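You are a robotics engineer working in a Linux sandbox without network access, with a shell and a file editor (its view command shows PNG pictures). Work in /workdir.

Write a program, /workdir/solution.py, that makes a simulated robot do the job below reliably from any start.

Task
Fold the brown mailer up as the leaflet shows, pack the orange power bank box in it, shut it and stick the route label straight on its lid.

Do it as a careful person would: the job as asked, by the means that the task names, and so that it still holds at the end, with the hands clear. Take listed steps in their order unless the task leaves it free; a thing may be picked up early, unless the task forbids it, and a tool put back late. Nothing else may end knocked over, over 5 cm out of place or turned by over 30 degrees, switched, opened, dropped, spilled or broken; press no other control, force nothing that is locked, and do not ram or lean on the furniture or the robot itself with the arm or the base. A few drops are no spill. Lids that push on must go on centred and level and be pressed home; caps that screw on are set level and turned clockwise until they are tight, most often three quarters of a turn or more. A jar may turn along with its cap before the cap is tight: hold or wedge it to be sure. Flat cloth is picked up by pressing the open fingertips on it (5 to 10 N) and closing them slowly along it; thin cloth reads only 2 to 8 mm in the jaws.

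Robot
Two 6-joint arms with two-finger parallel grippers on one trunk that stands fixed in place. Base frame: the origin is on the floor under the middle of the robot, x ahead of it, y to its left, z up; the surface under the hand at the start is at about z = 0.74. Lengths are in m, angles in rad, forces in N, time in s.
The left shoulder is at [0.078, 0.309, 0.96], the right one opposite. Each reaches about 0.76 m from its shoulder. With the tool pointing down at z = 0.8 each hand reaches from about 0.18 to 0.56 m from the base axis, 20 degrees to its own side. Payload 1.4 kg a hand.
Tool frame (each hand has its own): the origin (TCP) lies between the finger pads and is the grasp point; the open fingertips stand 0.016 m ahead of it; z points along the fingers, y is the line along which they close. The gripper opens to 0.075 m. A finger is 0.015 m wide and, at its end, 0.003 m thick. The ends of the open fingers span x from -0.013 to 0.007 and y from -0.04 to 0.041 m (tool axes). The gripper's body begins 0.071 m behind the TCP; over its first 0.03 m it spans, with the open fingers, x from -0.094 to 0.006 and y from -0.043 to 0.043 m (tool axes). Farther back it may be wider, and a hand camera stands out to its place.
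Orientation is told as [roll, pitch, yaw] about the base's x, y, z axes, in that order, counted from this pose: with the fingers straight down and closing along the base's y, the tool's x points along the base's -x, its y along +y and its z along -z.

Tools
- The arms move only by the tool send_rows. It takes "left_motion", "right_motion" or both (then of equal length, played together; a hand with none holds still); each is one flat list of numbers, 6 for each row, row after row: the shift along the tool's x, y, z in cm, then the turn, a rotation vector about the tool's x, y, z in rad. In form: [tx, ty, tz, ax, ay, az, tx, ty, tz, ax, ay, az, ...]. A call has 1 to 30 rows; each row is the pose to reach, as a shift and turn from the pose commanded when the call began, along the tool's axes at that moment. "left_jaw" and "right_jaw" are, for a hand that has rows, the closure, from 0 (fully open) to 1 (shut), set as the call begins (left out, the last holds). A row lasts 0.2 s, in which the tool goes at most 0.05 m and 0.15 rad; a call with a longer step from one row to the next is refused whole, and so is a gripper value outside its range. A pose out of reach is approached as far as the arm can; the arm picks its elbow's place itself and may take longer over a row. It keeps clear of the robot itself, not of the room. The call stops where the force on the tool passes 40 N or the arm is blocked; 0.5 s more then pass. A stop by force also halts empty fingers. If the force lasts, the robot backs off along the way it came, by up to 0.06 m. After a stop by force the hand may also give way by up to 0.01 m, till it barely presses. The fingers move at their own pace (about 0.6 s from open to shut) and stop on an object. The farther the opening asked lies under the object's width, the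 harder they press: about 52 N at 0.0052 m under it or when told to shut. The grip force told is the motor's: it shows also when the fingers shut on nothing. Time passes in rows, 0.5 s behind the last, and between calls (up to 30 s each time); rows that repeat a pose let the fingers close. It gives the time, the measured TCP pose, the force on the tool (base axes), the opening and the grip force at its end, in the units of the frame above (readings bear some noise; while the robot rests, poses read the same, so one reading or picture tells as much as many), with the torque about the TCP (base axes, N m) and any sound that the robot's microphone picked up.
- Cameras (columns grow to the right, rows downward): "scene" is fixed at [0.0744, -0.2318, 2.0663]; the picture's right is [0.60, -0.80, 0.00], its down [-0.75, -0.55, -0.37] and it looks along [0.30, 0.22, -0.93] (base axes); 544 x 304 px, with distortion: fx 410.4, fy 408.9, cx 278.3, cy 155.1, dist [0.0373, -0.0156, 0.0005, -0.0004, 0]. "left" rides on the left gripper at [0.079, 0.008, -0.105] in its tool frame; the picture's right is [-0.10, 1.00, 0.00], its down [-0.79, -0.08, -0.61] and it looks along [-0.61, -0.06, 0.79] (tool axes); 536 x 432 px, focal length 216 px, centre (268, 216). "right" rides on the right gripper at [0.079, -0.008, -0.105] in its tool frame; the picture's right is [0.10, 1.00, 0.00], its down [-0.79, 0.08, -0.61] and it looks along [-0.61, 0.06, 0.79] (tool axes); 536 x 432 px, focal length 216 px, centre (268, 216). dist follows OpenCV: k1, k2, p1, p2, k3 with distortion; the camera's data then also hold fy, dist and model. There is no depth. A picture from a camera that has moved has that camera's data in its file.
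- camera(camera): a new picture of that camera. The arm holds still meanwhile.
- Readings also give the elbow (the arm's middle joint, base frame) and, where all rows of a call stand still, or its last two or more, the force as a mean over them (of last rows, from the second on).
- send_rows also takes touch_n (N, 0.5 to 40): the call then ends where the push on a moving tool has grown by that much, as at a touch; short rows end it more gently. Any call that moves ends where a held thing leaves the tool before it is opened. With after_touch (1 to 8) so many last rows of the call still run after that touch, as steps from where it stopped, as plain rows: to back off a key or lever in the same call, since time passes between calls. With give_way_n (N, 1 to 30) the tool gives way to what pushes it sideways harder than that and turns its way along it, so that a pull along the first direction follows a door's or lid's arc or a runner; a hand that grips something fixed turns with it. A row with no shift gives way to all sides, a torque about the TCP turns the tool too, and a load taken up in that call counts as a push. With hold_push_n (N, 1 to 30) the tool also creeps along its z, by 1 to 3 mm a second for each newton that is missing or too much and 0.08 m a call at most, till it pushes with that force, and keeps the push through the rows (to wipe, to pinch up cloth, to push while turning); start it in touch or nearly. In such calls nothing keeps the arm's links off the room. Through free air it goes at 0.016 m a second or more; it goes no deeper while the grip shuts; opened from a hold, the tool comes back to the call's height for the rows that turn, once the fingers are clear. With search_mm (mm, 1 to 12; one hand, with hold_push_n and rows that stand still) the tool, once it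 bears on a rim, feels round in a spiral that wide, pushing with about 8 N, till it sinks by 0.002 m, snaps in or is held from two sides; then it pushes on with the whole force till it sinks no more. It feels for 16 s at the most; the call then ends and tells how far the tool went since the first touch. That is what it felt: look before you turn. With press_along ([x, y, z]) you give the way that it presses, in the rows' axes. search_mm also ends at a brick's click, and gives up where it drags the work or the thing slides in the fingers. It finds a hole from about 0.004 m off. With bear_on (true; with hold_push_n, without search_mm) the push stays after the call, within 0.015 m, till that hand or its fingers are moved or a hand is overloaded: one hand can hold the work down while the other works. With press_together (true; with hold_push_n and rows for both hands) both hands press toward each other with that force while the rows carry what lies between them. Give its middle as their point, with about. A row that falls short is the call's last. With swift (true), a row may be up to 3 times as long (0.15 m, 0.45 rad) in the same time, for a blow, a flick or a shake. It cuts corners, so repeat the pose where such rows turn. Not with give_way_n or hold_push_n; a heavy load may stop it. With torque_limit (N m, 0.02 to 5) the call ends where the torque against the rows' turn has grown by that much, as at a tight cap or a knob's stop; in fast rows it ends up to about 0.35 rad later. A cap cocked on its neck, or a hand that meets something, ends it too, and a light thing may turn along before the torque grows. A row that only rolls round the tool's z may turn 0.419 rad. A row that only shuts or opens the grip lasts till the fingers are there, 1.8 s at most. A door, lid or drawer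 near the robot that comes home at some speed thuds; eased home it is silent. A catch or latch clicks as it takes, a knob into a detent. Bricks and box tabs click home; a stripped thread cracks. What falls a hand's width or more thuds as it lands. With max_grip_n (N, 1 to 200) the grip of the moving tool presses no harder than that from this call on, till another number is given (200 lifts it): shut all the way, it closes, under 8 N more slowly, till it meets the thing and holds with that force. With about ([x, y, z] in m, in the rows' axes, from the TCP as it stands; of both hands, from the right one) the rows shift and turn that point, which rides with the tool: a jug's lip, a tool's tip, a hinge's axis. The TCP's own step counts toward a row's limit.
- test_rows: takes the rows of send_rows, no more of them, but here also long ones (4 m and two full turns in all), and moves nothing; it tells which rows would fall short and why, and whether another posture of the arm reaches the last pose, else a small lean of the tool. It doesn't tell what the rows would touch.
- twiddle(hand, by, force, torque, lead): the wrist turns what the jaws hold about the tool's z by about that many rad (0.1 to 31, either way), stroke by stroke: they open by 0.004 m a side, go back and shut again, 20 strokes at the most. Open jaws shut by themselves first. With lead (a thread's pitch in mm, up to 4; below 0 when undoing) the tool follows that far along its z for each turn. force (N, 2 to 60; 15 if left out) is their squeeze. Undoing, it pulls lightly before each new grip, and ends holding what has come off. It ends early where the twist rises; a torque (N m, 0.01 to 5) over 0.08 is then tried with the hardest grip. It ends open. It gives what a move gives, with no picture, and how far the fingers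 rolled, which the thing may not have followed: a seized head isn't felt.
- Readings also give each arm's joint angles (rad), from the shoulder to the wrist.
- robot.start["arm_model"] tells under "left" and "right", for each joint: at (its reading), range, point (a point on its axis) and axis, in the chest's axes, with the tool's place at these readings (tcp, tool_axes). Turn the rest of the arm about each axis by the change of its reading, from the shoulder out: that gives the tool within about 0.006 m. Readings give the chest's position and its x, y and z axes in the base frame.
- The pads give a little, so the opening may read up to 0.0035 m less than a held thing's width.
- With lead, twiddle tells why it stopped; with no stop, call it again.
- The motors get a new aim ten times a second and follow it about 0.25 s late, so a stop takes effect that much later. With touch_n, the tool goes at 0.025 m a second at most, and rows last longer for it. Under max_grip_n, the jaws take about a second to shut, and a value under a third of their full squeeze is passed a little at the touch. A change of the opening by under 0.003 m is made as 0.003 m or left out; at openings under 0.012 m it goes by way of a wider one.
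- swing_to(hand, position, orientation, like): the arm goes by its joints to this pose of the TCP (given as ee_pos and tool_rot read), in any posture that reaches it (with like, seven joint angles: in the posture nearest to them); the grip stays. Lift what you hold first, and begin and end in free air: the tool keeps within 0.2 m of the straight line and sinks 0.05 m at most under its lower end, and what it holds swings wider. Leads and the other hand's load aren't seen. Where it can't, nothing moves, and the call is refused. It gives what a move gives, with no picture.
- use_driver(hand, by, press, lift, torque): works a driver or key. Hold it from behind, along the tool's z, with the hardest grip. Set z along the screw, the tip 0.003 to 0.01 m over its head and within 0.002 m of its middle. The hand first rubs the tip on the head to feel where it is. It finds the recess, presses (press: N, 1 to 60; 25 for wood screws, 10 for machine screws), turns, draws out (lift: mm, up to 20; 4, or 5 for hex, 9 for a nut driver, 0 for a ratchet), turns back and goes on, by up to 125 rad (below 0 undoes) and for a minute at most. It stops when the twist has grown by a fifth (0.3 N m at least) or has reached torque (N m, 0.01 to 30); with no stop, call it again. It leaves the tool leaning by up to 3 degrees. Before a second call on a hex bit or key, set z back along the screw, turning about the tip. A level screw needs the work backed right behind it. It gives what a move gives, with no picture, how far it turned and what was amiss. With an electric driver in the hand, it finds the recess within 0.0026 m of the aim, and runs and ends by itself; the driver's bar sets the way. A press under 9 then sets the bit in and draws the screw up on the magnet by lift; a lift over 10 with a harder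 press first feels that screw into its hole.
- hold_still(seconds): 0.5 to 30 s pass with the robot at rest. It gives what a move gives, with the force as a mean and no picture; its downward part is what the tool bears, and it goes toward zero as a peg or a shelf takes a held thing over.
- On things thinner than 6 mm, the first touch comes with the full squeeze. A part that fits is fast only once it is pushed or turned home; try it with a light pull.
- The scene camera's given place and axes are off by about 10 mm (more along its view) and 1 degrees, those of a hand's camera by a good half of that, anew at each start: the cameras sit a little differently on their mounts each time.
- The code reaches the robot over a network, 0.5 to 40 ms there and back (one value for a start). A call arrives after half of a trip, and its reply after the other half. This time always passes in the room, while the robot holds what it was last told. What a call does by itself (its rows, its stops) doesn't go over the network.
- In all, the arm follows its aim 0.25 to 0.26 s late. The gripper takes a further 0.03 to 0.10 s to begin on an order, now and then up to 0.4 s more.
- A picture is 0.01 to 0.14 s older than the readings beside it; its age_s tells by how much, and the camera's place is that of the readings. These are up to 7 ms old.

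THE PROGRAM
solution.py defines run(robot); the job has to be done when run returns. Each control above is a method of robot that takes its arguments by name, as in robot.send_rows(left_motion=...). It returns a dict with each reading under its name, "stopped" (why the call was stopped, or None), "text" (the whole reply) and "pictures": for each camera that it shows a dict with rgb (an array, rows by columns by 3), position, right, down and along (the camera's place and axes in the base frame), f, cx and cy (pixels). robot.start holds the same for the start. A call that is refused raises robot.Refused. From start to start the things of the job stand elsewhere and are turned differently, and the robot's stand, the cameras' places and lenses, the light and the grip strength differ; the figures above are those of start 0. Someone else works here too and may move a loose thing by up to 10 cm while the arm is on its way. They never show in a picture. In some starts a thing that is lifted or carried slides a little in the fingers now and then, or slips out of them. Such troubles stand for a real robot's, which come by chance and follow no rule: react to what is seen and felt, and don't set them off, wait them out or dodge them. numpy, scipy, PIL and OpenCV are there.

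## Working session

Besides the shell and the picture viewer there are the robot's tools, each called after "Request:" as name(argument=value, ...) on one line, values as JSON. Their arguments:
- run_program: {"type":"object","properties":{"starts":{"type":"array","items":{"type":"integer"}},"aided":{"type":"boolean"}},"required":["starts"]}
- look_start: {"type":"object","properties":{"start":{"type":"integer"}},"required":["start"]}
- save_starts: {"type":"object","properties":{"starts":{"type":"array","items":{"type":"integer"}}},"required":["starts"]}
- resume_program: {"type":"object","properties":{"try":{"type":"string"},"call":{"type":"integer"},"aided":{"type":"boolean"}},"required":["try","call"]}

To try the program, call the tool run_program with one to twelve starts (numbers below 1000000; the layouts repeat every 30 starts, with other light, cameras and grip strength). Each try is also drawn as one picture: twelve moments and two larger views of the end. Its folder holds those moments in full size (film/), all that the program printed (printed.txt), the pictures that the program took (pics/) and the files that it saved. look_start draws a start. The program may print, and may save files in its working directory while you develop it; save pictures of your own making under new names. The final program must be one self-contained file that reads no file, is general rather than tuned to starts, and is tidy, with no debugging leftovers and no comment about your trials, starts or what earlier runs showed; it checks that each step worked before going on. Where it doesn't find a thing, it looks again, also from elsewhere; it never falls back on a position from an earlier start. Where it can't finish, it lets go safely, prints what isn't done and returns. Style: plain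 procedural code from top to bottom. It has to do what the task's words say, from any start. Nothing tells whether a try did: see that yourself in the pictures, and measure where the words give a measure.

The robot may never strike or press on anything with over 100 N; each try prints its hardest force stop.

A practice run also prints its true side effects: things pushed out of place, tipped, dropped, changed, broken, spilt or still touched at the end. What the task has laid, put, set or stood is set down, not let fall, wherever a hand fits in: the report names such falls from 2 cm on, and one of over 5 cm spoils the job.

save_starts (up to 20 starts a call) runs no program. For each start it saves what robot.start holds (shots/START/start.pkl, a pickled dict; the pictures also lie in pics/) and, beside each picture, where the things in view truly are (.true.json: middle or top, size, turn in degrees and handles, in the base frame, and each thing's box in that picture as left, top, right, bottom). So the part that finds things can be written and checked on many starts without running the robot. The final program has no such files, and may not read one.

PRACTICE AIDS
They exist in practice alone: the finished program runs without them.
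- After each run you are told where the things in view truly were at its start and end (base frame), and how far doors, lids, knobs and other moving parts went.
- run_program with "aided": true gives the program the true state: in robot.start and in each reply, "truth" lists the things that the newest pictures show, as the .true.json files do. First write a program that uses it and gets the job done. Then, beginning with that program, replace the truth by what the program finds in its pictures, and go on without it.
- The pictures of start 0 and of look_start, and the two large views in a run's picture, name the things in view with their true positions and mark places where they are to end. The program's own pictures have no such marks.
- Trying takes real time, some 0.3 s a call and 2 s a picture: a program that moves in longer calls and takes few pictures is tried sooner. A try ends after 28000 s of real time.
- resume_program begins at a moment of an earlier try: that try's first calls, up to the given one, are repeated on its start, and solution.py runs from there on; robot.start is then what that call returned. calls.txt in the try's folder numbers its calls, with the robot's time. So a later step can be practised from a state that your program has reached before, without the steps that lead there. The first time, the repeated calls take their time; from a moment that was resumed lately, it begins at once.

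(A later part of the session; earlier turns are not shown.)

```bash
cd /workdir; cat solution.py; echo ------; cat ops.py
```

```text
import sys; sys.path.insert(0,'/workdir')
from ops import *
@guarded
def run(robot):
    begin(robot,('045_start22',82)); h='left'; o='right'; G=on_table(400,50,0); r=35.7
    T=S.bank[0]; S.bank=None; goal=on_table(370,600,10)@pose(15*Z); travel(h,Q(h,bank_way(T,-1,0,55)),75); move({h:[bank_way(T,-1,0),bank_way(goal,-1,0),bank_way(goal,-1,0,60)]},90); S.bank=(goal,np.array([55,25,15.]))
    k=dict(v=-28,side=-1,lean=0)
    retry(h,gather,'front',**k)
    move({h:[held('front',3,**k,a=90,box=pose(4*Z)@between(S.box,G,t)) for t in np.linspace(0,1,5)]},80); S.box=G; show('carried',h)
    drop(h,'front',**k); show('dropped'); sync(); k['lean']=30
    seize(h,'front',**k,e=68); overfold(h,'front',**k,top=144,seconds=9); let_go(h); show('off'); sync(); snap()
    k=dict(v=0,side=1,lean=0)
    for i in range(5):
        if S.folds['tuck']<20.5: retry(h,pinch,'tuck',**k)
    snap()
    retry(h,gather,'tuck',**k); wait(3); drop(h,'tuck',**k); show('dropped'); sync(); snap()
    kp=choose(lambda **k:ease(h,plough_ways(**k),0),lambda lean,**k:.1*abs(lean),v=[0],side=[1,-1],lean=[-20,-10,0,10,20]); P=plough_ways(**kp)
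    travel(h,Q(h,P[0]),0)
    kh=choose(lambda **k:ease(o,[straddle_way(**k)],75,other=balls_of(h,P[-1],0)),lambda lean,**k:.1*abs(lean),v=[0],side=[1,-1],lean=[-30,-15,0,15,30])
    straddle(o,**kh); settle(h)
    for a,b in ((1,3),(3,5),(5,7),(7,10),(10,13)): move({h:P[a:b]},60); show('p%d'%b,h)
    print(strain(h)); wait(9); show('held'); look('scene')
    move({h:[P[11],P[10],shifted(P[9],0,np.zeros(3))]},60); show('back',h)
    move({h:[shifted(P[9],-P[9].R[:,2]*50,np.zeros(3))]}); move({o:[straddle_way(**kh,P=0),straddle_way(**kh,z=85,P=0)]}); wait(2); show('off'); sync(); snap(); look('scene')
------
"""dev: candidate operations"""
from harness import *
LEN={'front':59.7,'tuck':54.1}
def crease_frame(name,box=None,folds=None):
    out=OUTWARD[name]
    return panel_poses(folds or S.folds,S.box if box is None else box)[PANELS[name][0]]@pose(CREASE[name],np.array([out,np.cross(Z,out),Z]).T)
def ray(a): return np.array([cos(a),0,sin(a)])
def across(a,side,lean=0): return pointing(-ray(a)*cos(lean)+Y*sin(lean),side*Y)
def Q(h,w): return posture(h,pose_of(w))
def shifted(w,d,push=None): return way(w.p+d,w.R,w.tip,w.push if push is None else push)
def strain(h):
    arm=S.arm[h]; e=arm.aim+arm.lead-arm.read; return (e*1e3).astype(int)
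def tips(h,name='front'):
    g=S.arm[h].gap; T=inverse(crease_frame(name,true_box()))@tool_pose(h); return '%d %s %.1f gap %.1f F %.1f'%(S.robot.n,name,true_folds()[name],g,S.arm[h].squeeze),apply(T,[[0,g/2,16],[0,-g/2,16]]).ravel()
def ease(h,ways,gap=0,blocks=None,other=None,detail=False):
    """least room (mm) along waypoints"""
    q=posture(h,np.array([pose_of(w) for w in ways])); m=joint_margin(q).min()
    if m<0: return -100+m
    aims=motor_aims(h,q,TIP,np.array([w.push for w in ways])); m=min(m,joint_margin(aims).min(),(q[:,2].min()-.55)/3)
    b=arm_balls(h,q,gap); a=arm_balls(h,aims,gap); body=(b[0][:,6:],b[1][6:])
    s=[150*m,gap_to_trunk(a).min()-8,gap_to_table(body).min()+8,gap_to_blocks(b,obstacles()).min()-5]
    if blocks: s.append(gap_to_blocks(body,blocks).min()+8)
    if other: s.append(min(gap_to_balls(b,other).min(),gap_to_balls(a,other).min())-8)
    return np.round(s) if detail else min(s)
def choose(f,cost=lambda **k:0,**opts):
    best=max(((min(f(**k),25)-cost(**k),i,k) for i,k in enumerate(dict(zip(opts,v)) for v in itertools.product(*opts.values()))),key=lambda x:x[0])
    print('   chose',{k:v for k,v in best[2].items() if len(opts[k])>1},'%.0f'%f(**best[2])); return best[2]
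def held(name,r,v,side,lean,a,P=0,box=None,folds=None):
    return placed(crease_frame(name,box,folds),[way(Y*v+r*ray(a),across(a,side,lean),push=(0,0,-P))])[0]
def between(A,B,t,turns=0):
    return on_table(*(A[:2,3]*(1-t)+B[:2,3]*t),yaw_of(A)+t*(wrap(yaw_of(B)-yaw_of(A))+360*turns))
def anchor(name,v,side,lean,t,gap,z,P,b,outer=0.,N=0):
    R=across(90+t,side,lean); tip=np.array([0,-side*(gap/2+1.25*(1+np.sign(t))),16]); shift=np.array([0,side*outer*gap,0])
    return placed(crease_frame(name),[way(Y*v+[-b-1.25*(1+np.sign(t)),0,z]+R@shift,R,tip+shift,(-N,0,-P))])[0]
def land(h,name,v,side,lean,t,P):
    G=LEN[name]+15.3; b=11.8; W=lambda z,P=0,o=0:anchor(name,v,side,lean,t,G,z,P,b,o)
    travel(h,Q(h,W(35)),G); move({h:[W(6)]},40); settle(h,.7); move({h:[W(-3),W(1.5,P,.2*(t<0))]},30)
def pinch(h,name,v,side,lean):
    L=LEN[name]; t0=max(-2.3,min(S.folds[name]-8,0)); land(h,name,v,side,lean,t0,17); c=L+6.3
    W=lambda t,gap,z=1.5,P=17,o=0:anchor(name,v,side,lean,t,gap,z,P,7.8,o)
    move({h:[W(t0,c,o=.2*(t0<0))]*2},jaws={h:L+2.3}); print(*tips(h,name)[:1],end='; ')
    move({h:[W(t0+t,c-t/15) for t in (4,10,18,25,32)]},40); wait(5); print(*tips(h,name)[:1],end='; ')
    move({h:[W(t0+32,c,P=4),W(t0+32,75,50,0)]},jaws={h:75}); wait(1); show('off'); sync()
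def gather(h,name,v,side,lean):
    L=LEN[name]; land(h,name,v,side,lean,0,12)
    for g,b in ((L+1,9),(L-5,7),(L-12,5),(L-22,4),(18,4)):
        move({h:[anchor(name,v,side,lean,0,g+1,1.5,12,b,N=3)]}); set_jaws(h,g); print('%.0f/%.0fN'%(true_folds()[name],S.arm[h].squeeze),end=' ')
    move({h:[held(name,3,v,side,lean,90)]},40); set_jaws(h,0,25); wait(.5); print(*tips(h,name)); S.folds[name]=90; show('gripped',h)
def drop(h,name,v,side,lean):
    F=crease_frame(name); w=held(name,5,v,side,lean,90); move({h:[w]},40); set_jaws(h,75,200); move({h:[shifted(w,F[:3,0]*14),shifted(w,F[:3,0]*14+Z*65)]},80); S.folds[name]=50
def seize_ways(name,v,side,lean,e,depth=24):
    F=crease_frame(name); r=LEN[name]-depth; R=across(e,side,lean); p=Y*v+r*ray(S.folds[name])
    return placed(F,[way(p+(depth+15)*ray(e),R),way(p,R)])
def seize(h,name,v,side,lean,e,depth=24):
    a,b=seize_ways(name,v,side,lean,e,depth); travel(h,Q(h,a),45); settle(h); move({h:[b]},60); set_jaws(h,0,25); wait(.5); show('seized gap %.1f'%S.arm[h].gap,h)
def flap_ways(name,v,side,lean): return [anchor(name,v,side,lean,t,70,1.5,17,10) for t in (0,32)]
def overfold(h,name,v,side,lean,top,seconds):
    r=LEN[name]-24; A=np.linspace(90,top,5); move({h:[held(name,r,v,side,lean,a,2) for a in A]},60); show('over',h); wait(seconds); show('held')
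    S.folds[name]=.735*top-17; move({h:[held(name,r,v,side,lean,a,1) for a in np.linspace(top,S.folds[name],5)]},60); show('back',h)
def let_go(h,gap=30,back=45):
    T=forward(h,S.arm[h].q); set_jaws(h,gap,200); move({h:[way(apply(T,[0,0,16-back]),T[:3,:3])]},80)
def bank_way(T,side,lean,up=0): return placed(T,[way([0,0,-7+up],pointing(-Z*cos(lean)+X*sin(lean),side*X))])[0]
def move_bank(h,goal):
    T=S.bank[0]; S.bank=None
    k=choose(lambda side,lean,flip:ease(h,[bank_way(B,side,lean,u) for B in (T,goal@pose([0,0,0],turn(Z,flip))) for u in (0,60)],70),lambda lean,**k:.1*abs(lean),side=[1,-1],lean=[-25,-12,0,12,25],flip=[0,180])
    goal=goal@pose([0,0,0],turn(Z,k.pop('flip'))); W=lambda B,u:bank_way(B,up=u,**k)
    travel(h,Q(h,W(T,55)),75); settle(h); move({h:[W(T,0)]},60); set_jaws(h,0,15); wait(.5); print('bank gap',S.arm[h].gap,S.arm[h].squeeze)
    move({h:[W(T,60)]},80); travel(h,Q(h,W(goal,60))); move({h:[W(goal,6)]},60); move({h:[W(goal,-3)]},25); let_go(h,75,55); S.bank=(goal,np.array([55,25,15.]))
def balls_of(h,w,gap): return arm_balls(h,Q(h,w),gap)
def straddle_way(v,side,lean,z=1.5,P=15): return anchor('front',v,side,lean,2,75,z,P,29)
def straddle(h,**k):
    travel(h,Q(h,straddle_way(**k,z=85,P=0)),75); settle(h); move({h:[straddle_way(**k,z=6,P=0)]},70); move({h:[straddle_way(**k,z=-3,P=0),straddle_way(**k)]},30); show('hold',h)
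def plough_ways(v,side,lean,top=132):
    F=crease_frame('back',folds={**S.folds,'back':0}); V=Y*v
    w=[way(V+[x,0,z],across(35,side,lean)) for x,z in ((225,40),(205,5),(166,4),(150,10),(110,18),(70,20))]
    w+=[way(V+46*ray(a)+4.5*ray(a-90),across(max(35,a-70),side,lean),push=ray(a+90)*(a/22+max(0,a-105)/12)) for a in np.linspace(35,top,7)]
    return placed(F,w)
def back_off(h):
    T=forward(h,S.arm[h].q); move({h:[way(apply(T,TIP)-25*T[:3,2]+45*Z,T[:3,:3])]},80,{h:min(75,S.arm[h].gap+25)},max_grip_n=200)
def retry(h,f,*a,**k):
    for i in range(3):
        try: return f(h,*a,**k)
        except Failed as e: print('RETRY',S.robot.n,f.__name__,str(e)[:80]); back_off(h); wait(1); sync()
    raise Failed('gave up')
```

```bash
cd /workdir; cat src/a_geometry.py src/b_arm.py
```

```text
"""Fold the mailer, pack the power bank in it, shut it and stick the label on its lid.

Lengths are in mm and forces in N. Joint angles are in rad, all other angles in degrees.
"""
import itertools
import re
from types import SimpleNamespace

import cv2
import numpy as np
from scipy.ndimage import map_coordinates
from scipy.optimize import least_squares
from scipy.spatial.transform import Rotation

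HANDS = ('left', 'right')
OTHER = {'left': 'right', 'right': 'left'}
TABLE = 740.0
X, Y, Z = np.eye(3)

# What the program knows about the robot and the room; run() fills it in.
S = SimpleNamespace()


class Failed(Exception):
    """A step did not work."""


# ---------------------------------------------------------------- geometry

def cos(degrees):
    return np.cos(np.radians(degrees))


def sin(degrees):
    return np.sin(np.radians(degrees))


def unit(v):
    return np.asarray(v, float) / np.linalg.norm(v, axis=-1, keepdims=True)


def wrap(degrees, period=360):
    return (degrees + period / 2) % period - period / 2


def from_rotvec(v):
    return Rotation.from_rotvec(v).as_matrix()


def to_rotvec(R):
    return Rotation.from_matrix(R).as_rotvec()


def spin(axis, radians):
    """Rotation matrices about a unit axis, for one angle or many."""
    K = np.array([[0, -axis[2], axis[1]], [axis[2], 0, -axis[0]], [-axis[1], axis[0], 0]])
    a = np.asarray(radians, float)[..., None, None]
    return np.eye(3) + np.sin(a) * K + (1 - np.cos(a)) * (K @ K)


def turn(axis, degrees):
    return spin(axis, np.radians(degrees))


def pose(p, R=np.eye(3)):
    p = np.asarray(p, float)
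    T = np.zeros(np.broadcast_shapes(p.shape[:-1], R.shape[:-2]) + (4, 4))
    T[..., :3, :3], T[..., :3, 3], T[..., 3, 3] = R, p, 1
    return T


def on_table(x, y, yaw):
    return pose([x, y, TABLE], turn(Z, yaw))


def yaw_of(T):
    return np.degrees(np.arctan2(T[1, 0], T[0, 0]))


def inverse(T):
    return np.linalg.inv(T)


def apply(T, points):
    return np.asarray(points, float) @ np.swapaxes(T[..., :3, :3], -1, -2) + (
        T[..., None, :3, 3] if np.ndim(points) > 1 else T[..., :3, 3])


def nudged(T, twist):
    """T shifted and turned about its own origin, along the base axes."""
    return pose(T[:3, 3] + twist[:3], from_rotvec(twist[3:]) @ T[:3, :3])


def difference(A, B):
    """The twist that nudges B into A."""
    return np.r_[A[:3, 3] - B[:3, 3], to_rotvec(A[:3, :3] @ B[:3, :3].T)]


def pointing(fingers, camera_side):
    """Tool axes from the way the fingers point and the side that the camera is on."""
    z = unit(fingers)
    y = unit(np.cross(z, camera_side))
    return np.array([np.cross(y, z), y, z]).T


# ---------------------------------------------------------------- the mailer's shape
# Mailer frame: origin under the middle of its base, x to its right, y toward the lid.
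# A name ending in + or - is the panel on the +x or -x side.

CARD = 3.0


def both_sides(half):
    return half + [(-x, y) for x, y in reversed(half) if x]


def list_panels():
    """Each panel: its parent, a point on its crease, the way it points when flat, its outline."""
    panels = {
        'base': (None, (0, 0), (0, 1), both_sides([(88.2, -51.5), (88.2, 51.5)])),
        'front': ('base', (0, -51.5), (0, -1),
                  both_sides([(0, -100.5), (7.5, -103.5), (11, -111.2), (85, -111.2), (85, -51.5)])),
        'back': ('base', (0, 51.5), (0, 1), both_sides([(85, 51.5), (85, 110.5)])),
        'lid': ('back', (0, 110.5), (0, 1), both_sides([(76.8, 110.5), (76.8, 210.2)])),
        'tuck': ('lid', (0, 210.2), (0, 1),
                 both_sides([(72.3, 210.2), (72.3, 243), (69.5, 253), (61.5, 261), (50, 264.3)])),
    }
    ear = [(85, 54.8), (128, 54.8), (132.3, 59), (132.3, 93.5), (107.5, 108), (85, 108.8)]
    for mark, s in (('+', 1), ('-', -1)):
        for name, parent, crease, outline in (
                ('front ear', 'front', (85, -81.8), [(x, -y) for x, y in reversed(ear)]),
                ('back ear', 'back', (85, 81.8), ear),
                ('outer', 'base', (88.2, 0), [(88.2, -53.3), (147.2, -53.3), (147.2, 53.3), (88.2, 53.3)]),
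                ('top', 'outer' + mark, (147.2, 0), [(147.2, -49.3), (154, -49.3), (154, 49.3), (147.2, 49.3)]),
                ('inner', 'top' + mark, (154, 0), [(154, -49), (210.8, -46.3), (210.8, -10), (213.8, -8),
                                                   (213.8, 8), (210.8, 10), (210.8, 46.3), (154, 49)]),
                ('wing', 'lid', (76.8, 171), [(76.8, 112.5), (85, 114.5), (94.5, 118.8), (103, 124.8), (112, 134),
                                              (120, 145), (126.7, 156), (126.7, 186.5), (76.8, 204.2)])):
            panels[name + mark] = (parent, (s * crease[0], crease[1]), (s, 0), [(s * x, y) for x, y in outline[::s]])
    return panels


PANELS = list_panels()
NAMES = list(PANELS)
CREASE = {name: np.array([*panel[1], CARD / 2]) for name, panel in PANELS.items()}
OUTWARD = {name: np.array([*panel[2], 0.0]) for name, panel in PANELS.items()}


def panel_poses(folds, frame=np.eye(4)):
    """For each panel the transform from the flat blank to where it is, given the creases' angles."""
    poses = {'base': frame}
    for name in NAMES[1:]:
        R = turn(np.cross(OUTWARD[name], Z), folds[name])
        poses[name] = poses[PANELS[name][0]] @ pose(CREASE[name] - R @ CREASE[name], R)
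    return poses


def panel_blocks(folds, frame):
    """The mailer as thin blocks, each a pose and half sizes."""
    blocks = []
    for name, T in panel_poses(folds, frame).items():
        low, high = np.min(PANELS[name][3], 0), np.max(PANELS[name][3], 0)
        blocks.append((T @ pose([*(low + high) / 2, CARD / 2]), np.array([*(high - low) / 2, CARD / 2])))
    return blocks


# ---------------------------------------------------------------- the arms

SIDE = {'left': -1, 'right': 1}
FOOT = {hand: pose([60, -300 * SIDE[hand], 960]) for hand in HANDS}
JOINTS = [0, 1, 3, 4, 5, 6]
LOW = np.array([-2.58, -1.53, 0.04, -1.53, 0.04, -2.05])
HIGH = np.array([3.01, 2.05, 2.85, 1.53, 3.10, 2.05])
LINKS = np.array([(20, 0, 0), (0, 0, 264), (-60, 0, 245), (0, 0, 74), (0, 0, 0), (44, 0, 166.3)])
STIFFNESS = np.array([80, 80, 80, 10, 10, 10]) * 1e3       # of the motors, N mm / rad
SAG = np.array([0, 1.3, 1.3, 10, 8, 10]) * 1e-6            # of the gears behind them, rad / (N mm)
BACKLASH = np.array([2, 1.5, 0.7, 1.3, 2.8, 1.7]) * 1e-3
FRICTION = np.array([9, 24, 18, 21, 20, 17]) * 1e-3        # how far a moving joint trails its aim
DOWN = np.diag([-1.0, 1.0, -1.0])
TIP = np.array([0, 0, 16.0])
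OPEN = 75.0


def chain(hand, q):
    """The tool's pose, the joints' axes and a point on each, for one posture or many."""
    s, foot = SIDE[hand], S.arm[hand].foot
    q = np.asarray(q, float) - [0, 0, 0, 0, np.pi / 2, 0]
    R, p = foot[:3, :3], np.broadcast_to(foot[:3, 3], q.shape[:-1] + (3,))
    axes, points = [], []
    for j, axis in enumerate((s * Z, Y, Y, Y, s * X, s * Z)):
        R = R @ spin(axis, q[..., j])
        axes.append(R @ axis)
        points.append(p)
        p = p + R @ LINKS[j]
    return pose(p, R), np.stack(axes, -2), np.stack(points, -2)


def forward(hand, q):
    return chain(hand, q)[0]


def posture(hand, T):
    """Joint angles for tool poses; NaN where the arm is too short."""
    s, T = SIDE[hand], inverse(S.arm[hand].foot) @ T
    wrist = T[..., :3, 3] - T[..., :3, :3] @ LINKS[5]
    yaw = np.arctan2(wrist[..., 1], wrist[..., 0])
    R = spin(Z, -yaw) @ T[..., :3, :3]
    pitch = np.arctan2(R[..., 0, 2], R[..., 2, 2]) % (2 * np.pi)
    out = np.hypot(wrist[..., 0], wrist[..., 1]) - LINKS[0, 0] - LINKS[3, 2] * np.sin(pitch)
    up = wrist[..., 2] - LINKS[3, 2] * np.cos(pitch)
    upper, fore = np.linalg.norm(LINKS[1:3], axis=1)
    with np.errstate(invalid='ignore'):
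        bend = np.arccos((out ** 2 + up ** 2 - upper ** 2 - fore ** 2) / (2 * upper * fore))
    shoulder = np.arctan2(out, up) - np.arctan2(fore * np.sin(bend), upper + fore * np.cos(bend))
    elbow = bend + np.arctan2(-LINKS[2, 0], LINKS[2, 2])
    return np.stack([s * yaw, shoulder, elbow, pitch - shoulder - elbow,
                     np.pi / 2 - s * np.arcsin(np.clip(R[..., 1, 2], -1, 1)),
                     s * np.arctan2(R[..., 1, 0], R[..., 1, 1])], -1)


def told_pose(hand, q):
    """The pose that the robot reports, or must be told, for motor angles."""
    return FOOT[hand] @ inverse(S.arm[hand].foot) @ forward(hand, q)


def motor_angles(hand, told):
    return posture(hand, S.arm[hand].foot @ inverse(FOOT[hand]) @ told)


def joint_margin(q):
    """How far postures keep from the joints' ends, in rad; below 0 if out of reach."""
    return np.nan_to_num(np.minimum(q - LOW, HIGH - q), nan=-1).min(-1)


def load_torques(axes, points, place, force):
    return (axes * np.cross(place[..., None, :] - points, np.asarray(force, float)[..., None, :])).sum(-1)


def weight_torques(hand, q):
    T, axes, points = chain(hand, q)
    total = 0
    for weight, last_joint, place in ((11.8, 1, (points[..., 1, :] + points[..., 2, :]) / 2),
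                                      (9.8, 2, (points[..., 2, :] + points[..., 3, :]) / 2),
                                      (4.9, 4, points[..., 4, :]), (7.8, 5, apply(T, [-35, 0, -100]))):
        total = total + load_torques(axes, points, place, -weight * Z) * (np.arange(6) <= last_joint)
    return total


def misreading(hand, q):
    """True joint angles less the motors' readings."""
    return S.arm[hand].zero + S.arm[hand].sag * weight_torques(hand, q)


def tool_pose(hand):
    """Where the tool truly is."""
    arm = S.arm[hand]
    lag = arm.aim + arm.lead - arm.read
    strain = np.sign(lag) * BACKLASH + SAG * STIFFNESS * (lag - np.clip(lag, -arm.friction, arm.friction))
    return forward(hand, arm.read + misreading(hand, arm.read) - strain)


# ---------------------------------------------------------------- keeping clear

FINGER_BALLS = np.array([(0, 2, 11, 5.5), (-2, 3, -4, 8), (-14, 3, -6, 7), (-3, 5, -24, 11), (-26, 5, -24, 11),
                         (-4, 10, -45, 13), (-30, 10, -45, 13), (-56, 10, -48, 12), (-85, 10, -57, 12)], float)
PALM_BALLS = np.array([(x, y, -80, 19) for x in (-12, -46, -80) for y in (-25, 0, 25)] + [
    (-44, 0, -112, 34), (-44, 0, -145, 34), (-44, 0, -172, 38), (79, 0, -105, 18), (45, 0, -118, 13),
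    (15, 0, -115, 13)], float)

TRUNK = [(pose([0, 0, 600]), np.array([168, 480, 262])), (pose([-50, 0, 1000]), np.array([110, 130, 400])),
         (pose([60, 300, 900]), np.array([66, 66, 110])), (pose([60, -300, 900]), np.array([66, 66, 110]))]


def arm_balls(hand, q, gap):
    """Centres and radii of balls that cover fingers, palm, camera and arm. The two fingertips come first."""
    T, axes, points = chain(hand, q)
    fingers = [(x, s * (y + gap / 2), z, r) for x, y, z, r in FINGER_BALLS for s in (1, -1)]
    balls = np.vstack([fingers, PALM_BALLS])
    elbow, wrist = points[..., 2:3, :], points[..., 3:4, :]
    forearm = elbow + (wrist - elbow) * np.linspace(0, 1, 6)[:, None]
    motor = points[..., 4:5, :] + SIDE[hand] * axes[..., 4:5, :] * np.array([[-70], [39]])
    return np.concatenate([apply(T, balls[:, :3]), motor, forearm], -2), np.r_[balls[:, 3], 40, 29, [38] * 6]


def gap_to_blocks(balls, blocks):
    """For each posture, the least distance from the balls to any of the blocks."""
    centres, radii = balls
    least = np.full(centres.shape[:-2], 1e3)
    for T, half in blocks:
        beyond = np.abs((centres - T[:3, 3]) @ T[:3, :3]) - half
        distance = np.linalg.norm(np.maximum(beyond, 0), axis=-1) + np.minimum(beyond.max(-1), 0)
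        least = np.minimum(least, (distance - radii).min(-1))
    return least


def gap_to_balls(balls, others):
    distance = np.linalg.norm(balls[0][..., :, None, :] - others[0][..., None, :, :], axis=-1)
    return (distance - balls[1][:, None] - others[1]).min((-1, -2))


def gap_to_table(balls):
    return (balls[0][..., 2] - balls[1]).min(-1) - TABLE


def gap_to_trunk(balls):
    return gap_to_blocks(balls, TRUNK)
```

```bash
cd /workdir; cat src/c_motion.py harness.py dry.py sheet.py
```

```text
# ---------------------------------------------------------------- moving

def way(p, R, tip=TIP, push=(0, 0, 0)):
    """A waypoint: the tool's point `tip` lies at p, its axes are R, and it bears on things with `push`."""
    return SimpleNamespace(p=np.array(p, float), R=R, tip=np.array(tip, float), push=np.array(push, float))


def placed(frame, ways):
    """Waypoints given in a frame, in the base frame."""
    R = frame[:3, :3]
    return [way(apply(frame, w.p), R @ w.R, w.tip, R @ w.push) for w in ways]


def pose_of(w):
    return pose(w.p - w.R @ w.tip, w.R)


def take_readings(reply):
    for hand in HANDS:
        arm = S.arm[hand]
        R = Rotation.from_euler('xyz', reply[hand + '_tool_rot']).as_matrix() @ DOWN
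        arm.read = motor_angles(hand, pose(np.array(reply[hand + '_ee_pos']) * 1e3, R))
        if not np.abs(arm.read - np.array(reply[hand + '_joint angles'])[JOINTS]).max() < 0.004:
            arm.read = np.array(reply[hand + '_joint angles'])[JOINTS]
        arm.gap, arm.squeeze = reply[hand + '_finger_gap'] * 1e3, reply[hand + '_finger_force']
    S.text = reply['text']


def restart_from_readings(hand, command=None):
    """Plan on from where the arm is; `command` is the pose that it was last told, if not that same one."""
    arm = S.arm[hand]
    arm.command = told_pose(hand, arm.read) if command is None else command
    arm.aim, arm.lead = arm.read, np.nan_to_num(motor_angles(hand, arm.command) - arm.read)
    arm.q, arm.push = arm.read + misreading(hand, arm.read), np.zeros(3)


def send(aims, jaws=None, **options):
    """Run the motors through lists of aims, leading each joint by the lag that its friction causes."""
    poses, sources = {hand: [S.arm[hand].command] for hand in aims}, []
    for k in range(len(next(iter(aims.values())))):
        steps = {}
        for hand in aims:
            arm, change = S.arm[hand], aims[hand][k] - S.arm[hand].aim
            arm.lead = np.where(np.abs(change) > 3e-4, np.sign(change) * (arm.friction + BACKLASH), arm.lead)
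            arm.aim = aims[hand][k]
            steps[hand] = difference(told_pose(hand, np.clip(arm.aim + arm.lead, LOW, HIGH)), poses[hand][-1])
        rows = 1 + int(max(max(np.linalg.norm(d[:3]) / 48, np.linalg.norm(d[3:]) / 0.145) for d in steps.values()))
        sources += [k] * rows
        for hand, step in steps.items():
            poses[hand] += [nudged(poses[hand][-1], step * (i + 1) / rows) for i in range(rows)]
    for first in range(0, len(sources), 30):
        call = dict(options)
        for hand in aims:
            batch = inverse(S.arm[hand].command) @ np.array(poses[hand][1:][first:first + 30])
            S.arm[hand].command = poses[hand][1:][first:first + 30][-1]
            call[hand + '_motion'] = np.c_[batch[:, :3, 3] / 10, to_rotvec(batch[:, :3, :3])].ravel().tolist()
            if hand in (jaws or {}):
                call[hand + '_jaw'] = float(1 - jaws[hand] / OPEN)
        reply = S.robot.send_rows(**call)
        take_readings(reply)
        if reply['stopped'] or 'out of reach' in reply['text']:
            for hand in aims:
                S.arm[hand].command, S.arm[hand].lost = told_pose(hand, S.arm[hand].read), True
            cut = re.search(r'row (\d+).*held thing left', reply['stopped'] or '')
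            if cut and not S.carrying:
                return send({hand: aims[hand][sources[first + int(cut[1]) - 1]:] for hand in aims}, jaws, **options)
            for hand in aims:
                restart_from_readings(hand)
            raise Failed(reply['stopped'] or 'the arm fell short of a pose')


def motor_aims(hand, q, tip=TIP, push=(0, 0, 0)):
    """What the motors must read for the arm to take postures and push there."""
    T, axes, points = chain(hand, q)
    return q - misreading(hand, q) + load_torques(axes, points, apply(T, tip), push) * (1 / STIFFNESS + SAG)


def move(ways, speed=100, jaws=None, **options):
    """Move one or both hands in straight lines through lists of waypoints; speed is in mm a second."""
    aims = {hand: [] for hand in ways}
    state = {hand: (S.arm[hand].q, S.arm[hand].push) for hand in ways}
    for i in range(max(map(len, ways.values()))):
        legs, rows = {}, 1
        for hand in ways:
            w, (q, push) = ways[hand][min(i, len(ways[hand]) - 1)], state[hand]
            begin = forward(hand, q) @ pose(w.tip)
            step = difference(pose(w.p, w.R), begin)
            legs[hand] = (w, begin, step, push)
            rows = max(rows, np.linalg.norm(step[:3]) / (0.2 * speed), np.linalg.norm(step[3:]) / 0.08,
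                       np.linalg.norm(w.push - push) / 4)
        shares = np.linspace(0, 1, int(np.ceil(rows - 1e-3)) + 1)[1:]
        for hand, (w, begin, step, push) in legs.items():
            q = posture(hand, np.array([nudged(begin, step * t) for t in shares]) @ pose(-w.tip))
            if joint_margin(q).min() < -0.03:
                raise Failed(f'the {hand} hand cannot reach {np.round(w.p)}')
            aims[hand] += list(motor_aims(hand, q, w.tip, push + (w.push - push) * shares[:, None]))
            state[hand] = (q[-1], w.push)
    for hand in ways:
        S.arm[hand].q, S.arm[hand].push = state[hand]
    send(aims, jaws, **options)


def set_jaws(hand, gap, force=None):
    options = {} if force is None else {'max_grip_n': force}
    send({hand: [S.arm[hand].aim]}, {hand: gap}, **options)


def wait(seconds):
    take_readings(S.robot.hold_still(seconds=seconds))


def settle(hand, tolerance=1.0):
    """In free air, take out what the arm still lacks to its aim."""
    arm = S.arm[hand]
    for _ in range(3):
        lacking = arm.aim - arm.read
        if np.linalg.norm(apply(forward(hand, arm.aim), TIP) - apply(forward(hand, arm.read), TIP)) < tolerance:
            return
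        onward = lacking * arm.lead > 0
        back = np.where(np.abs(lacking) > 0.003, lacking - (arm.lead + lacking), arm.lead)
        arm.lead = np.where(onward, arm.lead + lacking, back)
        send({hand: [arm.aim]})


def clearance(hand, q, gap, blocks, other=None):
    """How far postures keep from the table, the trunk, the other arm and the blocks."""
    balls = arm_balls(hand, q, gap)
    other = other or arm_balls(OTHER[hand], S.arm[OTHER[hand]].q, S.arm[OTHER[hand]].gap)
    return np.minimum.reduce([gap_to_table(balls), gap_to_trunk(balls) - 10, gap_to_balls(balls, other),
                              gap_to_blocks(balls, blocks)])


def joint_path(hand, corners):
    """Postures along straight lines in joint space, a row's worth apart."""
    path = []
    for a, b in zip(corners, corners[1:]):
        probe = forward(hand, np.linspace(a, b, 9))
        length = np.linalg.norm(np.diff(probe[:, :3, 3], axis=0), axis=1).sum()
        rows = int(max(length / 38, np.linalg.norm(b - a) / 0.13)) + 1
        path += list(np.linspace(a, b, rows + 1)[1:])


def free_path(hand, goal, gap, blocks):
    """A path in joint space that keeps 25 mm clear, or as far as its two ends do."""
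    begin = S.arm[hand].q
    ends = clearance(hand, np.array([begin, goal]), gap, blocks)
    random = np.random.default_rng(0)

    def raised(q, spread):
        T = forward(hand, q)
        shift = -T[:3, 2] * random.uniform(0, 90) + Z * random.uniform(0, 1.5 * spread)
        return posture(hand, nudged(T, np.r_[shift + random.normal(0, spread / 3, 3), random.normal(0, spread / 500, 3)]))

    for attempt in range(600):
        spread = min(40 + 2 * attempt, 200)
        middle = [[], [raised((begin + goal) / 2, spread)], [raised(begin, spread), raised(goal, spread)],
                  [raised(q, spread) for q in (begin, (begin + goal) / 2, goal)]][attempt and 1 + attempt % 3]
        if middle and joint_margin(np.array(middle)).min() < 0.03:
            continue
        path = joint_path(hand, [begin, *middle, goal])
        fine = np.linspace(np.vstack([begin, path[:-1]]), path, 3, axis=1)[:, 1:].reshape(-1, 6)
        count = np.arange(len(fine))
        needed = np.minimum(25, np.minimum(ends[0] - 2 + 2 * count, ends[1] - 2 + 2 * count[::-1]))
        if (clearance(hand, fine, gap, blocks) >= needed).all():
            return path
    raise Failed(f'the {hand} hand has no free way')


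def travel(hand, goal, gap=None):
    """Bring a hand through free air to a posture, and its jaws to an opening."""
    arm = S.arm[hand]
    if joint_margin(goal) < -0.03:
        raise Failed(f'the {hand} hand cannot reach its goal')
    path = free_path(hand, goal, max(arm.gap, gap or 0), obstacles() + panel_blocks(S.folds, S.box))
    arm.q, arm.push = goal, np.zeros(3)
    send({hand: list(motor_aims(hand, np.vstack([path, goal])))}, None if gap is None else {hand: gap})
    if arm.lost:
        command_anew(hand)


def command_anew(hand):
    """After a call that was cut short, make sure of the commanded pose again by naming one."""
    T = told_pose(hand, S.arm[hand].aim)
    take_readings(S.robot.swing_to(hand=hand, position=(T[:3, 3] / 1e3).tolist(), orientation=Rotation.from_matrix(
        T[:3, :3] @ DOWN).as_euler('xyz').tolist(), like=np.insert(S.arm[hand].aim, 2, 0).tolist()))
    restart_from_readings(hand, T)
    S.arm[hand].lost = False


def parking(hand):
    return posture(hand, pose([230, -470 * SIDE[hand], 990], pointing(-Z, [-1, SIDE[hand] * 0.6, 0])))


def park(hand, gap=None):
    if np.abs(S.arm[hand].q - parking(hand)).max() > 0.15:
        travel(hand, parking(hand), gap)


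def obstacles():
    return [block for block in (S.feeder, S.bank, S.leaflet) if block is not None]


"""dev only: truth helpers, snapshots for resume, dry run"""
import pickle,glob,copy,sys,time
import core
from core import *
np.set_printoptions(precision=1,suppress=True,linewidth=200)
TN={'front':'front wall','back':'back wall','lid':'lid','tuck':'tuck flap'}
for m,s in (('+','right '),('-','left ')):
    for a,b in (('front ear','front ear'),('back ear','back ear'),('outer','outer wall'),('top','wall top'),('inner','inner wall'),('wing','lid wing')): TN[a+m]=s+b
class Spy:
    def __init__(s,rb): s.rb=rb; s.start=rb.start; s.Refused=rb.Refused; s.n=0; s.truth={}; s.fresh=set(); s.pics=[]; s.snaps={}; s.take(rb.start); s.t=0
    def take(s,r):
        if 'left_finger_force' in r: s.last=r
        if r.get('truth'): s.fresh={t['name'] for t in r['truth']}
        for t in r.get('truth',[]): s.truth[t['name']]=t
        s.t=r.get('t',getattr(s,'t',0))
    def __getattr__(s,name):
        def f(**k):
            r=getattr(s.rb,name)(**k); s.n+=name!='test_rows'; s.take(r)
            if 'left_contact_force' in r and hasattr(S,'arm') and not getattr(S,'dry',0): open('log.txt','a').write('%d %s '%(s.n,name)+' | '.join('%s F%s push%s lag%s'%(h[0],np.round(r[h+'_contact_force']).astype(int),np.round(S.arm[h].push).astype(int),((S.arm[h].aim+S.arm[h].lead-np.array(r[h+'_joint angles'])[JOINTS])*1e3).astype(int)) for h in HANDS if h+'_motion' in k or name!='send_rows')+'\n')
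            for l in r.get('text','').split('\n'):
                if 'sound' in l or 'heard' in l: print('   ',s.n,l)
            if name=='camera':
                c=k['camera']; p=dict(r['pictures'][c]); s.pics.append(dict(n=s.n,camera=c,picture=p,T=S.scene if c=='scene' else tool_pose(c)@S.arm[c].mount,truth=copy.deepcopy(s.truth),fresh=set(s.fresh),box=S.box,folds=dict(S.folds),arm=copy.deepcopy(S.arm)))
            return r
        return f
def begin(robot,res=None):
    spy=Spy(robot)
    if not res: wake_up(spy); return spy
    d=pickle.load(open(glob.glob(f'/workdir/runs/{res[0]}*/snaps.pkl')[0],'rb'))[res[1]]
    S.carrying=False; vars(S).update(d['S']); S.robot=spy; spy.n=res[1]; spy.truth={**d['truth'],**spy.truth}
    old={h:S.arm[h].read for h in HANDS}; take_readings(robot.start); a,b=true_folds(d['truth']),true_folds()
    e=[max(np.abs(old[h]-S.arm[h].read).max() for h in HANDS)*1e3,np.abs(true_box()-true_box(d['truth']))[:3,3].max(),max(abs(a[k]-b[k]) for k in a)]
    if max(np.array(e)/[10,3,4])>1: print('REPLAY DIFFERS',np.array(e))
    if e[0]>25 and not getattr(S,'dry',0): raise Failed('diverged')
    return spy
def snap(tag=''):
    r=S.robot; r.snaps[r.n]=copy.deepcopy(dict(S={k:v for k,v in vars(S).items() if k!='robot'},truth=r.truth)); print('== snap',r.n,tag,'t=%.0f'%r.t,flush=True); save()
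def save(): pickle.dump(S.robot.snaps,open('snaps.pkl','wb')); pickle.dump(S.robot.pics,open('pics.pkl','wb'))
def true_box(T=None):
    t=(T or S.robot.truth)['brown mailer']; return on_table(*np.array(t['centre'][:2])*1e3,t['yaw'])
def true_folds(T=None): T=T or S.robot.truth; return {k:T.get('brown mailer '+TN[k],{}).get('now',0.) for k in NAMES[1:]}
def block(t,size): return pose(np.array(t['centre'])*1e3,turn(Z,t['yaw'])),np.array(size)/2
def true_room():
    T=S.robot.truth; S.leaflet=(pose([800,100,840]),np.array([160,450,110]))
    if 'orange power bank box' in T: S.bank=block(T['orange power bank box'],(110,50,30))
    if 'route label' in T:
        t=T['route label']; S.feeder=(on_table(*np.array(t['centre'][:2])*1e3,t['yaw'])@pose([0,32,38]),np.array([62,75,38]))
def sync():
    if not getattr(S,'dry',0): S.box=true_box()@getattr(S,'bias',np.eye(4)); S.folds=true_folds()
def show(tag,h=None,tip=TIP):
    r=S.robot; t=r.truth['brown mailer']; b=(inverse(S.box)@[*np.array(t['centre'])*1e3,1])[:3]-[0,0,1.5]
    f=' '.join(f"{''.join(w[0] for w in k.split()) if ' ' in k else k[:2].rstrip('+-')}{k[-1] if k[-1] in '+-' else ''}={v:.0f}"+('' if 'brown mailer '+TN[k] in r.fresh else '?') for k,v in true_folds().items() if abs(v)>1.5)
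    print(r.n,tag,'' if h is None else np.round(apply(inverse(S.box)@tool_pose(h),tip)).astype(int),f,'| box',np.round(b).astype(int),'%.0f'%wrap(t['yaw']-yaw_of(S.box)),t['tilt'] or '',flush=True)
def guarded(f):
    def run(robot):
        try: f(robot)
        except Failed as e:
            import traceback; print('FAILED',[(x.name,x.lineno) for x in traceback.extract_tb(e.__traceback__)][1:4],e)
        finally: save()
    return run
import sys,os,pickle,json,runpy,glob,traceback
import harness
from harness import *
class Mock:
    class Refused(Exception): pass
    def __init__(s,n,res=None):
        st=pickle.load(open(f'/workdir/shots/{n}/start.pkl','rb')); st['truth']=json.load(open(f'/workdir/shots/{n}/pics/000_scene.true.json'))['things']
        s.start=st; s.r=dict(st); s.r['text']=''; s.t=0; s.seen={0}; s.gap={h:75 for h in HANDS}
        s.T={h:pose(np.array(st[h+'_ee_pos'])*1e3,Rotation.from_euler('xyz',st[h+'_tool_rot']).as_matrix()@DOWN) for h in HANDS}
        if res:
            d=pickle.load(open(glob.glob(f'/workdir/runs/{res[0]}*/snaps.pkl')[0],'rb'))[int(res[1])]; s.r['truth']=list(d['truth'].values())
            S.arm=d['S']['arm']; s.T={h:d['S']['arm'][h].command for h in HANDS}; s.gap={h:d['S']['arm'][h].gap for h in HANDS}
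            for h in HANDS: s.set(h,s.T[h])
            s.start=dict(s.r)
    def warn(s,t):
        l=str([f.lineno for f in traceback.extract_stack() if 'solution' in f.filename or f.filename.endswith('ops.py')])
        if l not in s.seen: s.seen.add(l); so.write('!! '+l+t+'\n')
    def set(s,h,T):
        s.T[h]=T; q=motor_angles(h,T); o=OTHER[h]
        if joint_margin(q)<-.006: s.warn(f'range {h} {np.round(q,2).tolist()}'); return
        b=arm_balls(h,q,s.gap[h]); g=gap_to_trunk(b); d=gap_to_balls(b,arm_balls(o,motor_angles(o,s.T[o]),s.gap[o]))
        if g<0 or d<0: s.warn(f'{h} trunk {g:.0f} hands {d:.0f}')
        if hasattr(S,'arm') and h in S.arm and hasattr(S.arm[h],'aim') and s.last: T=told_pose(h,S.arm[h].aim); q=S.arm[h].aim
        s.r[h+'_ee_pos']=list(T[:3,3]/1e3); s.r[h+'_tool_rot']=list(Rotation.from_matrix(T[:3,:3]@DOWN).as_euler('xyz')); s.r[h+'_joint angles']=list(np.insert(q,2,0)); s.r[h+'_finger_gap']=max(s.gap[h],2)/1e3
    last=False
    def swing_to(s,hand,position,orientation,like=None): s.set(hand,pose(np.array(position)*1e3,Rotation.from_euler('xyz',orientation).as_matrix()@DOWN)); return s.out(2)
    def out(s,t): s.t+=t; s.r['t']=s.t; return dict(s.r)
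    def send_rows(s,**k):
        T0=dict(s.T); R={h:np.reshape(k[h+'_motion'],(-1,6)) for h in HANDS if h+'_motion' in k}; n=len(next(iter(R.values())))
        for h in R: s.gap[h]=(1-k[h+'_jaw'])*75 if h+'_jaw' in k else s.gap[h]
        for i in range(n):
            s.last=i==n-1
            for h in R: s.set(h,T0[h]@pose(R[h][i,:3]*10,from_rotvec(R[h][i,3:])))
        return s.out(n*.2+.5)
    def hold_still(s,seconds): return s.out(seconds)
    def camera(s,camera): return dict(s.r)
so=sys.stdout
if __name__=='__main__':
    os.makedirs('tmp/dry',exist_ok=True); m=Mock(int(sys.argv[1]),sys.argv[2:]); os.chdir('tmp/dry'); S.dry=True
    class Q:
        def write(s,t):
            if 'FAILED' in t: s.on=1
            if getattr(s,'on',0): so.write(t)
        def flush(s): pass
    if not os.environ.get('V'): sys.stdout=Q()
    runpy.run_path('/workdir/solution.py')['run'](m)
    so.write(f'dry end t={m.t:.0f}\n')
import sys,glob
from PIL import Image, ImageDraw
def sheet(fs,out='tmp/a.png',cols=3,scale=1.0,crop=None):
    ims=[]
    for f in fs:
        a=Image.open(f).convert('RGB')
        if ('left' in f or 'right' in f) and a.size==(536,432): a=a.rotate(180)
        if crop: a=a.crop(crop)
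        if scale!=1: a=a.resize((int(a.width*scale),int(a.height*scale)),Image.LANCZOS)
        ImageDraw.Draw(a).text((3,3),f.split('/')[-1],fill=(255,0,0)); ims.append(a)
    w=max(a.width for a in ims); h=max(a.height for a in ims)
    cols=min(cols,len(ims))
    W=Image.new('RGB',(w*cols,h*((len(ims)+cols-1)//cols)))
    for i,a in enumerate(ims): W.paste(a,((i%cols)*w,(i//cols)*h))
    W.save(out)
if __name__=='__main__':
    import argparse
    p=argparse.ArgumentParser(); p.add_argument('fs',nargs='+'); p.add_argument('-c',type=int,default=3); p.add_argument('-s',type=float,default=1); p.add_argument('-o',default='tmp/a.png'); p.add_argument('-k',type=int,nargs=4)
    a=p.parse_args(); sheet(a.fs,a.o,a.c,a.s,a.k)
```

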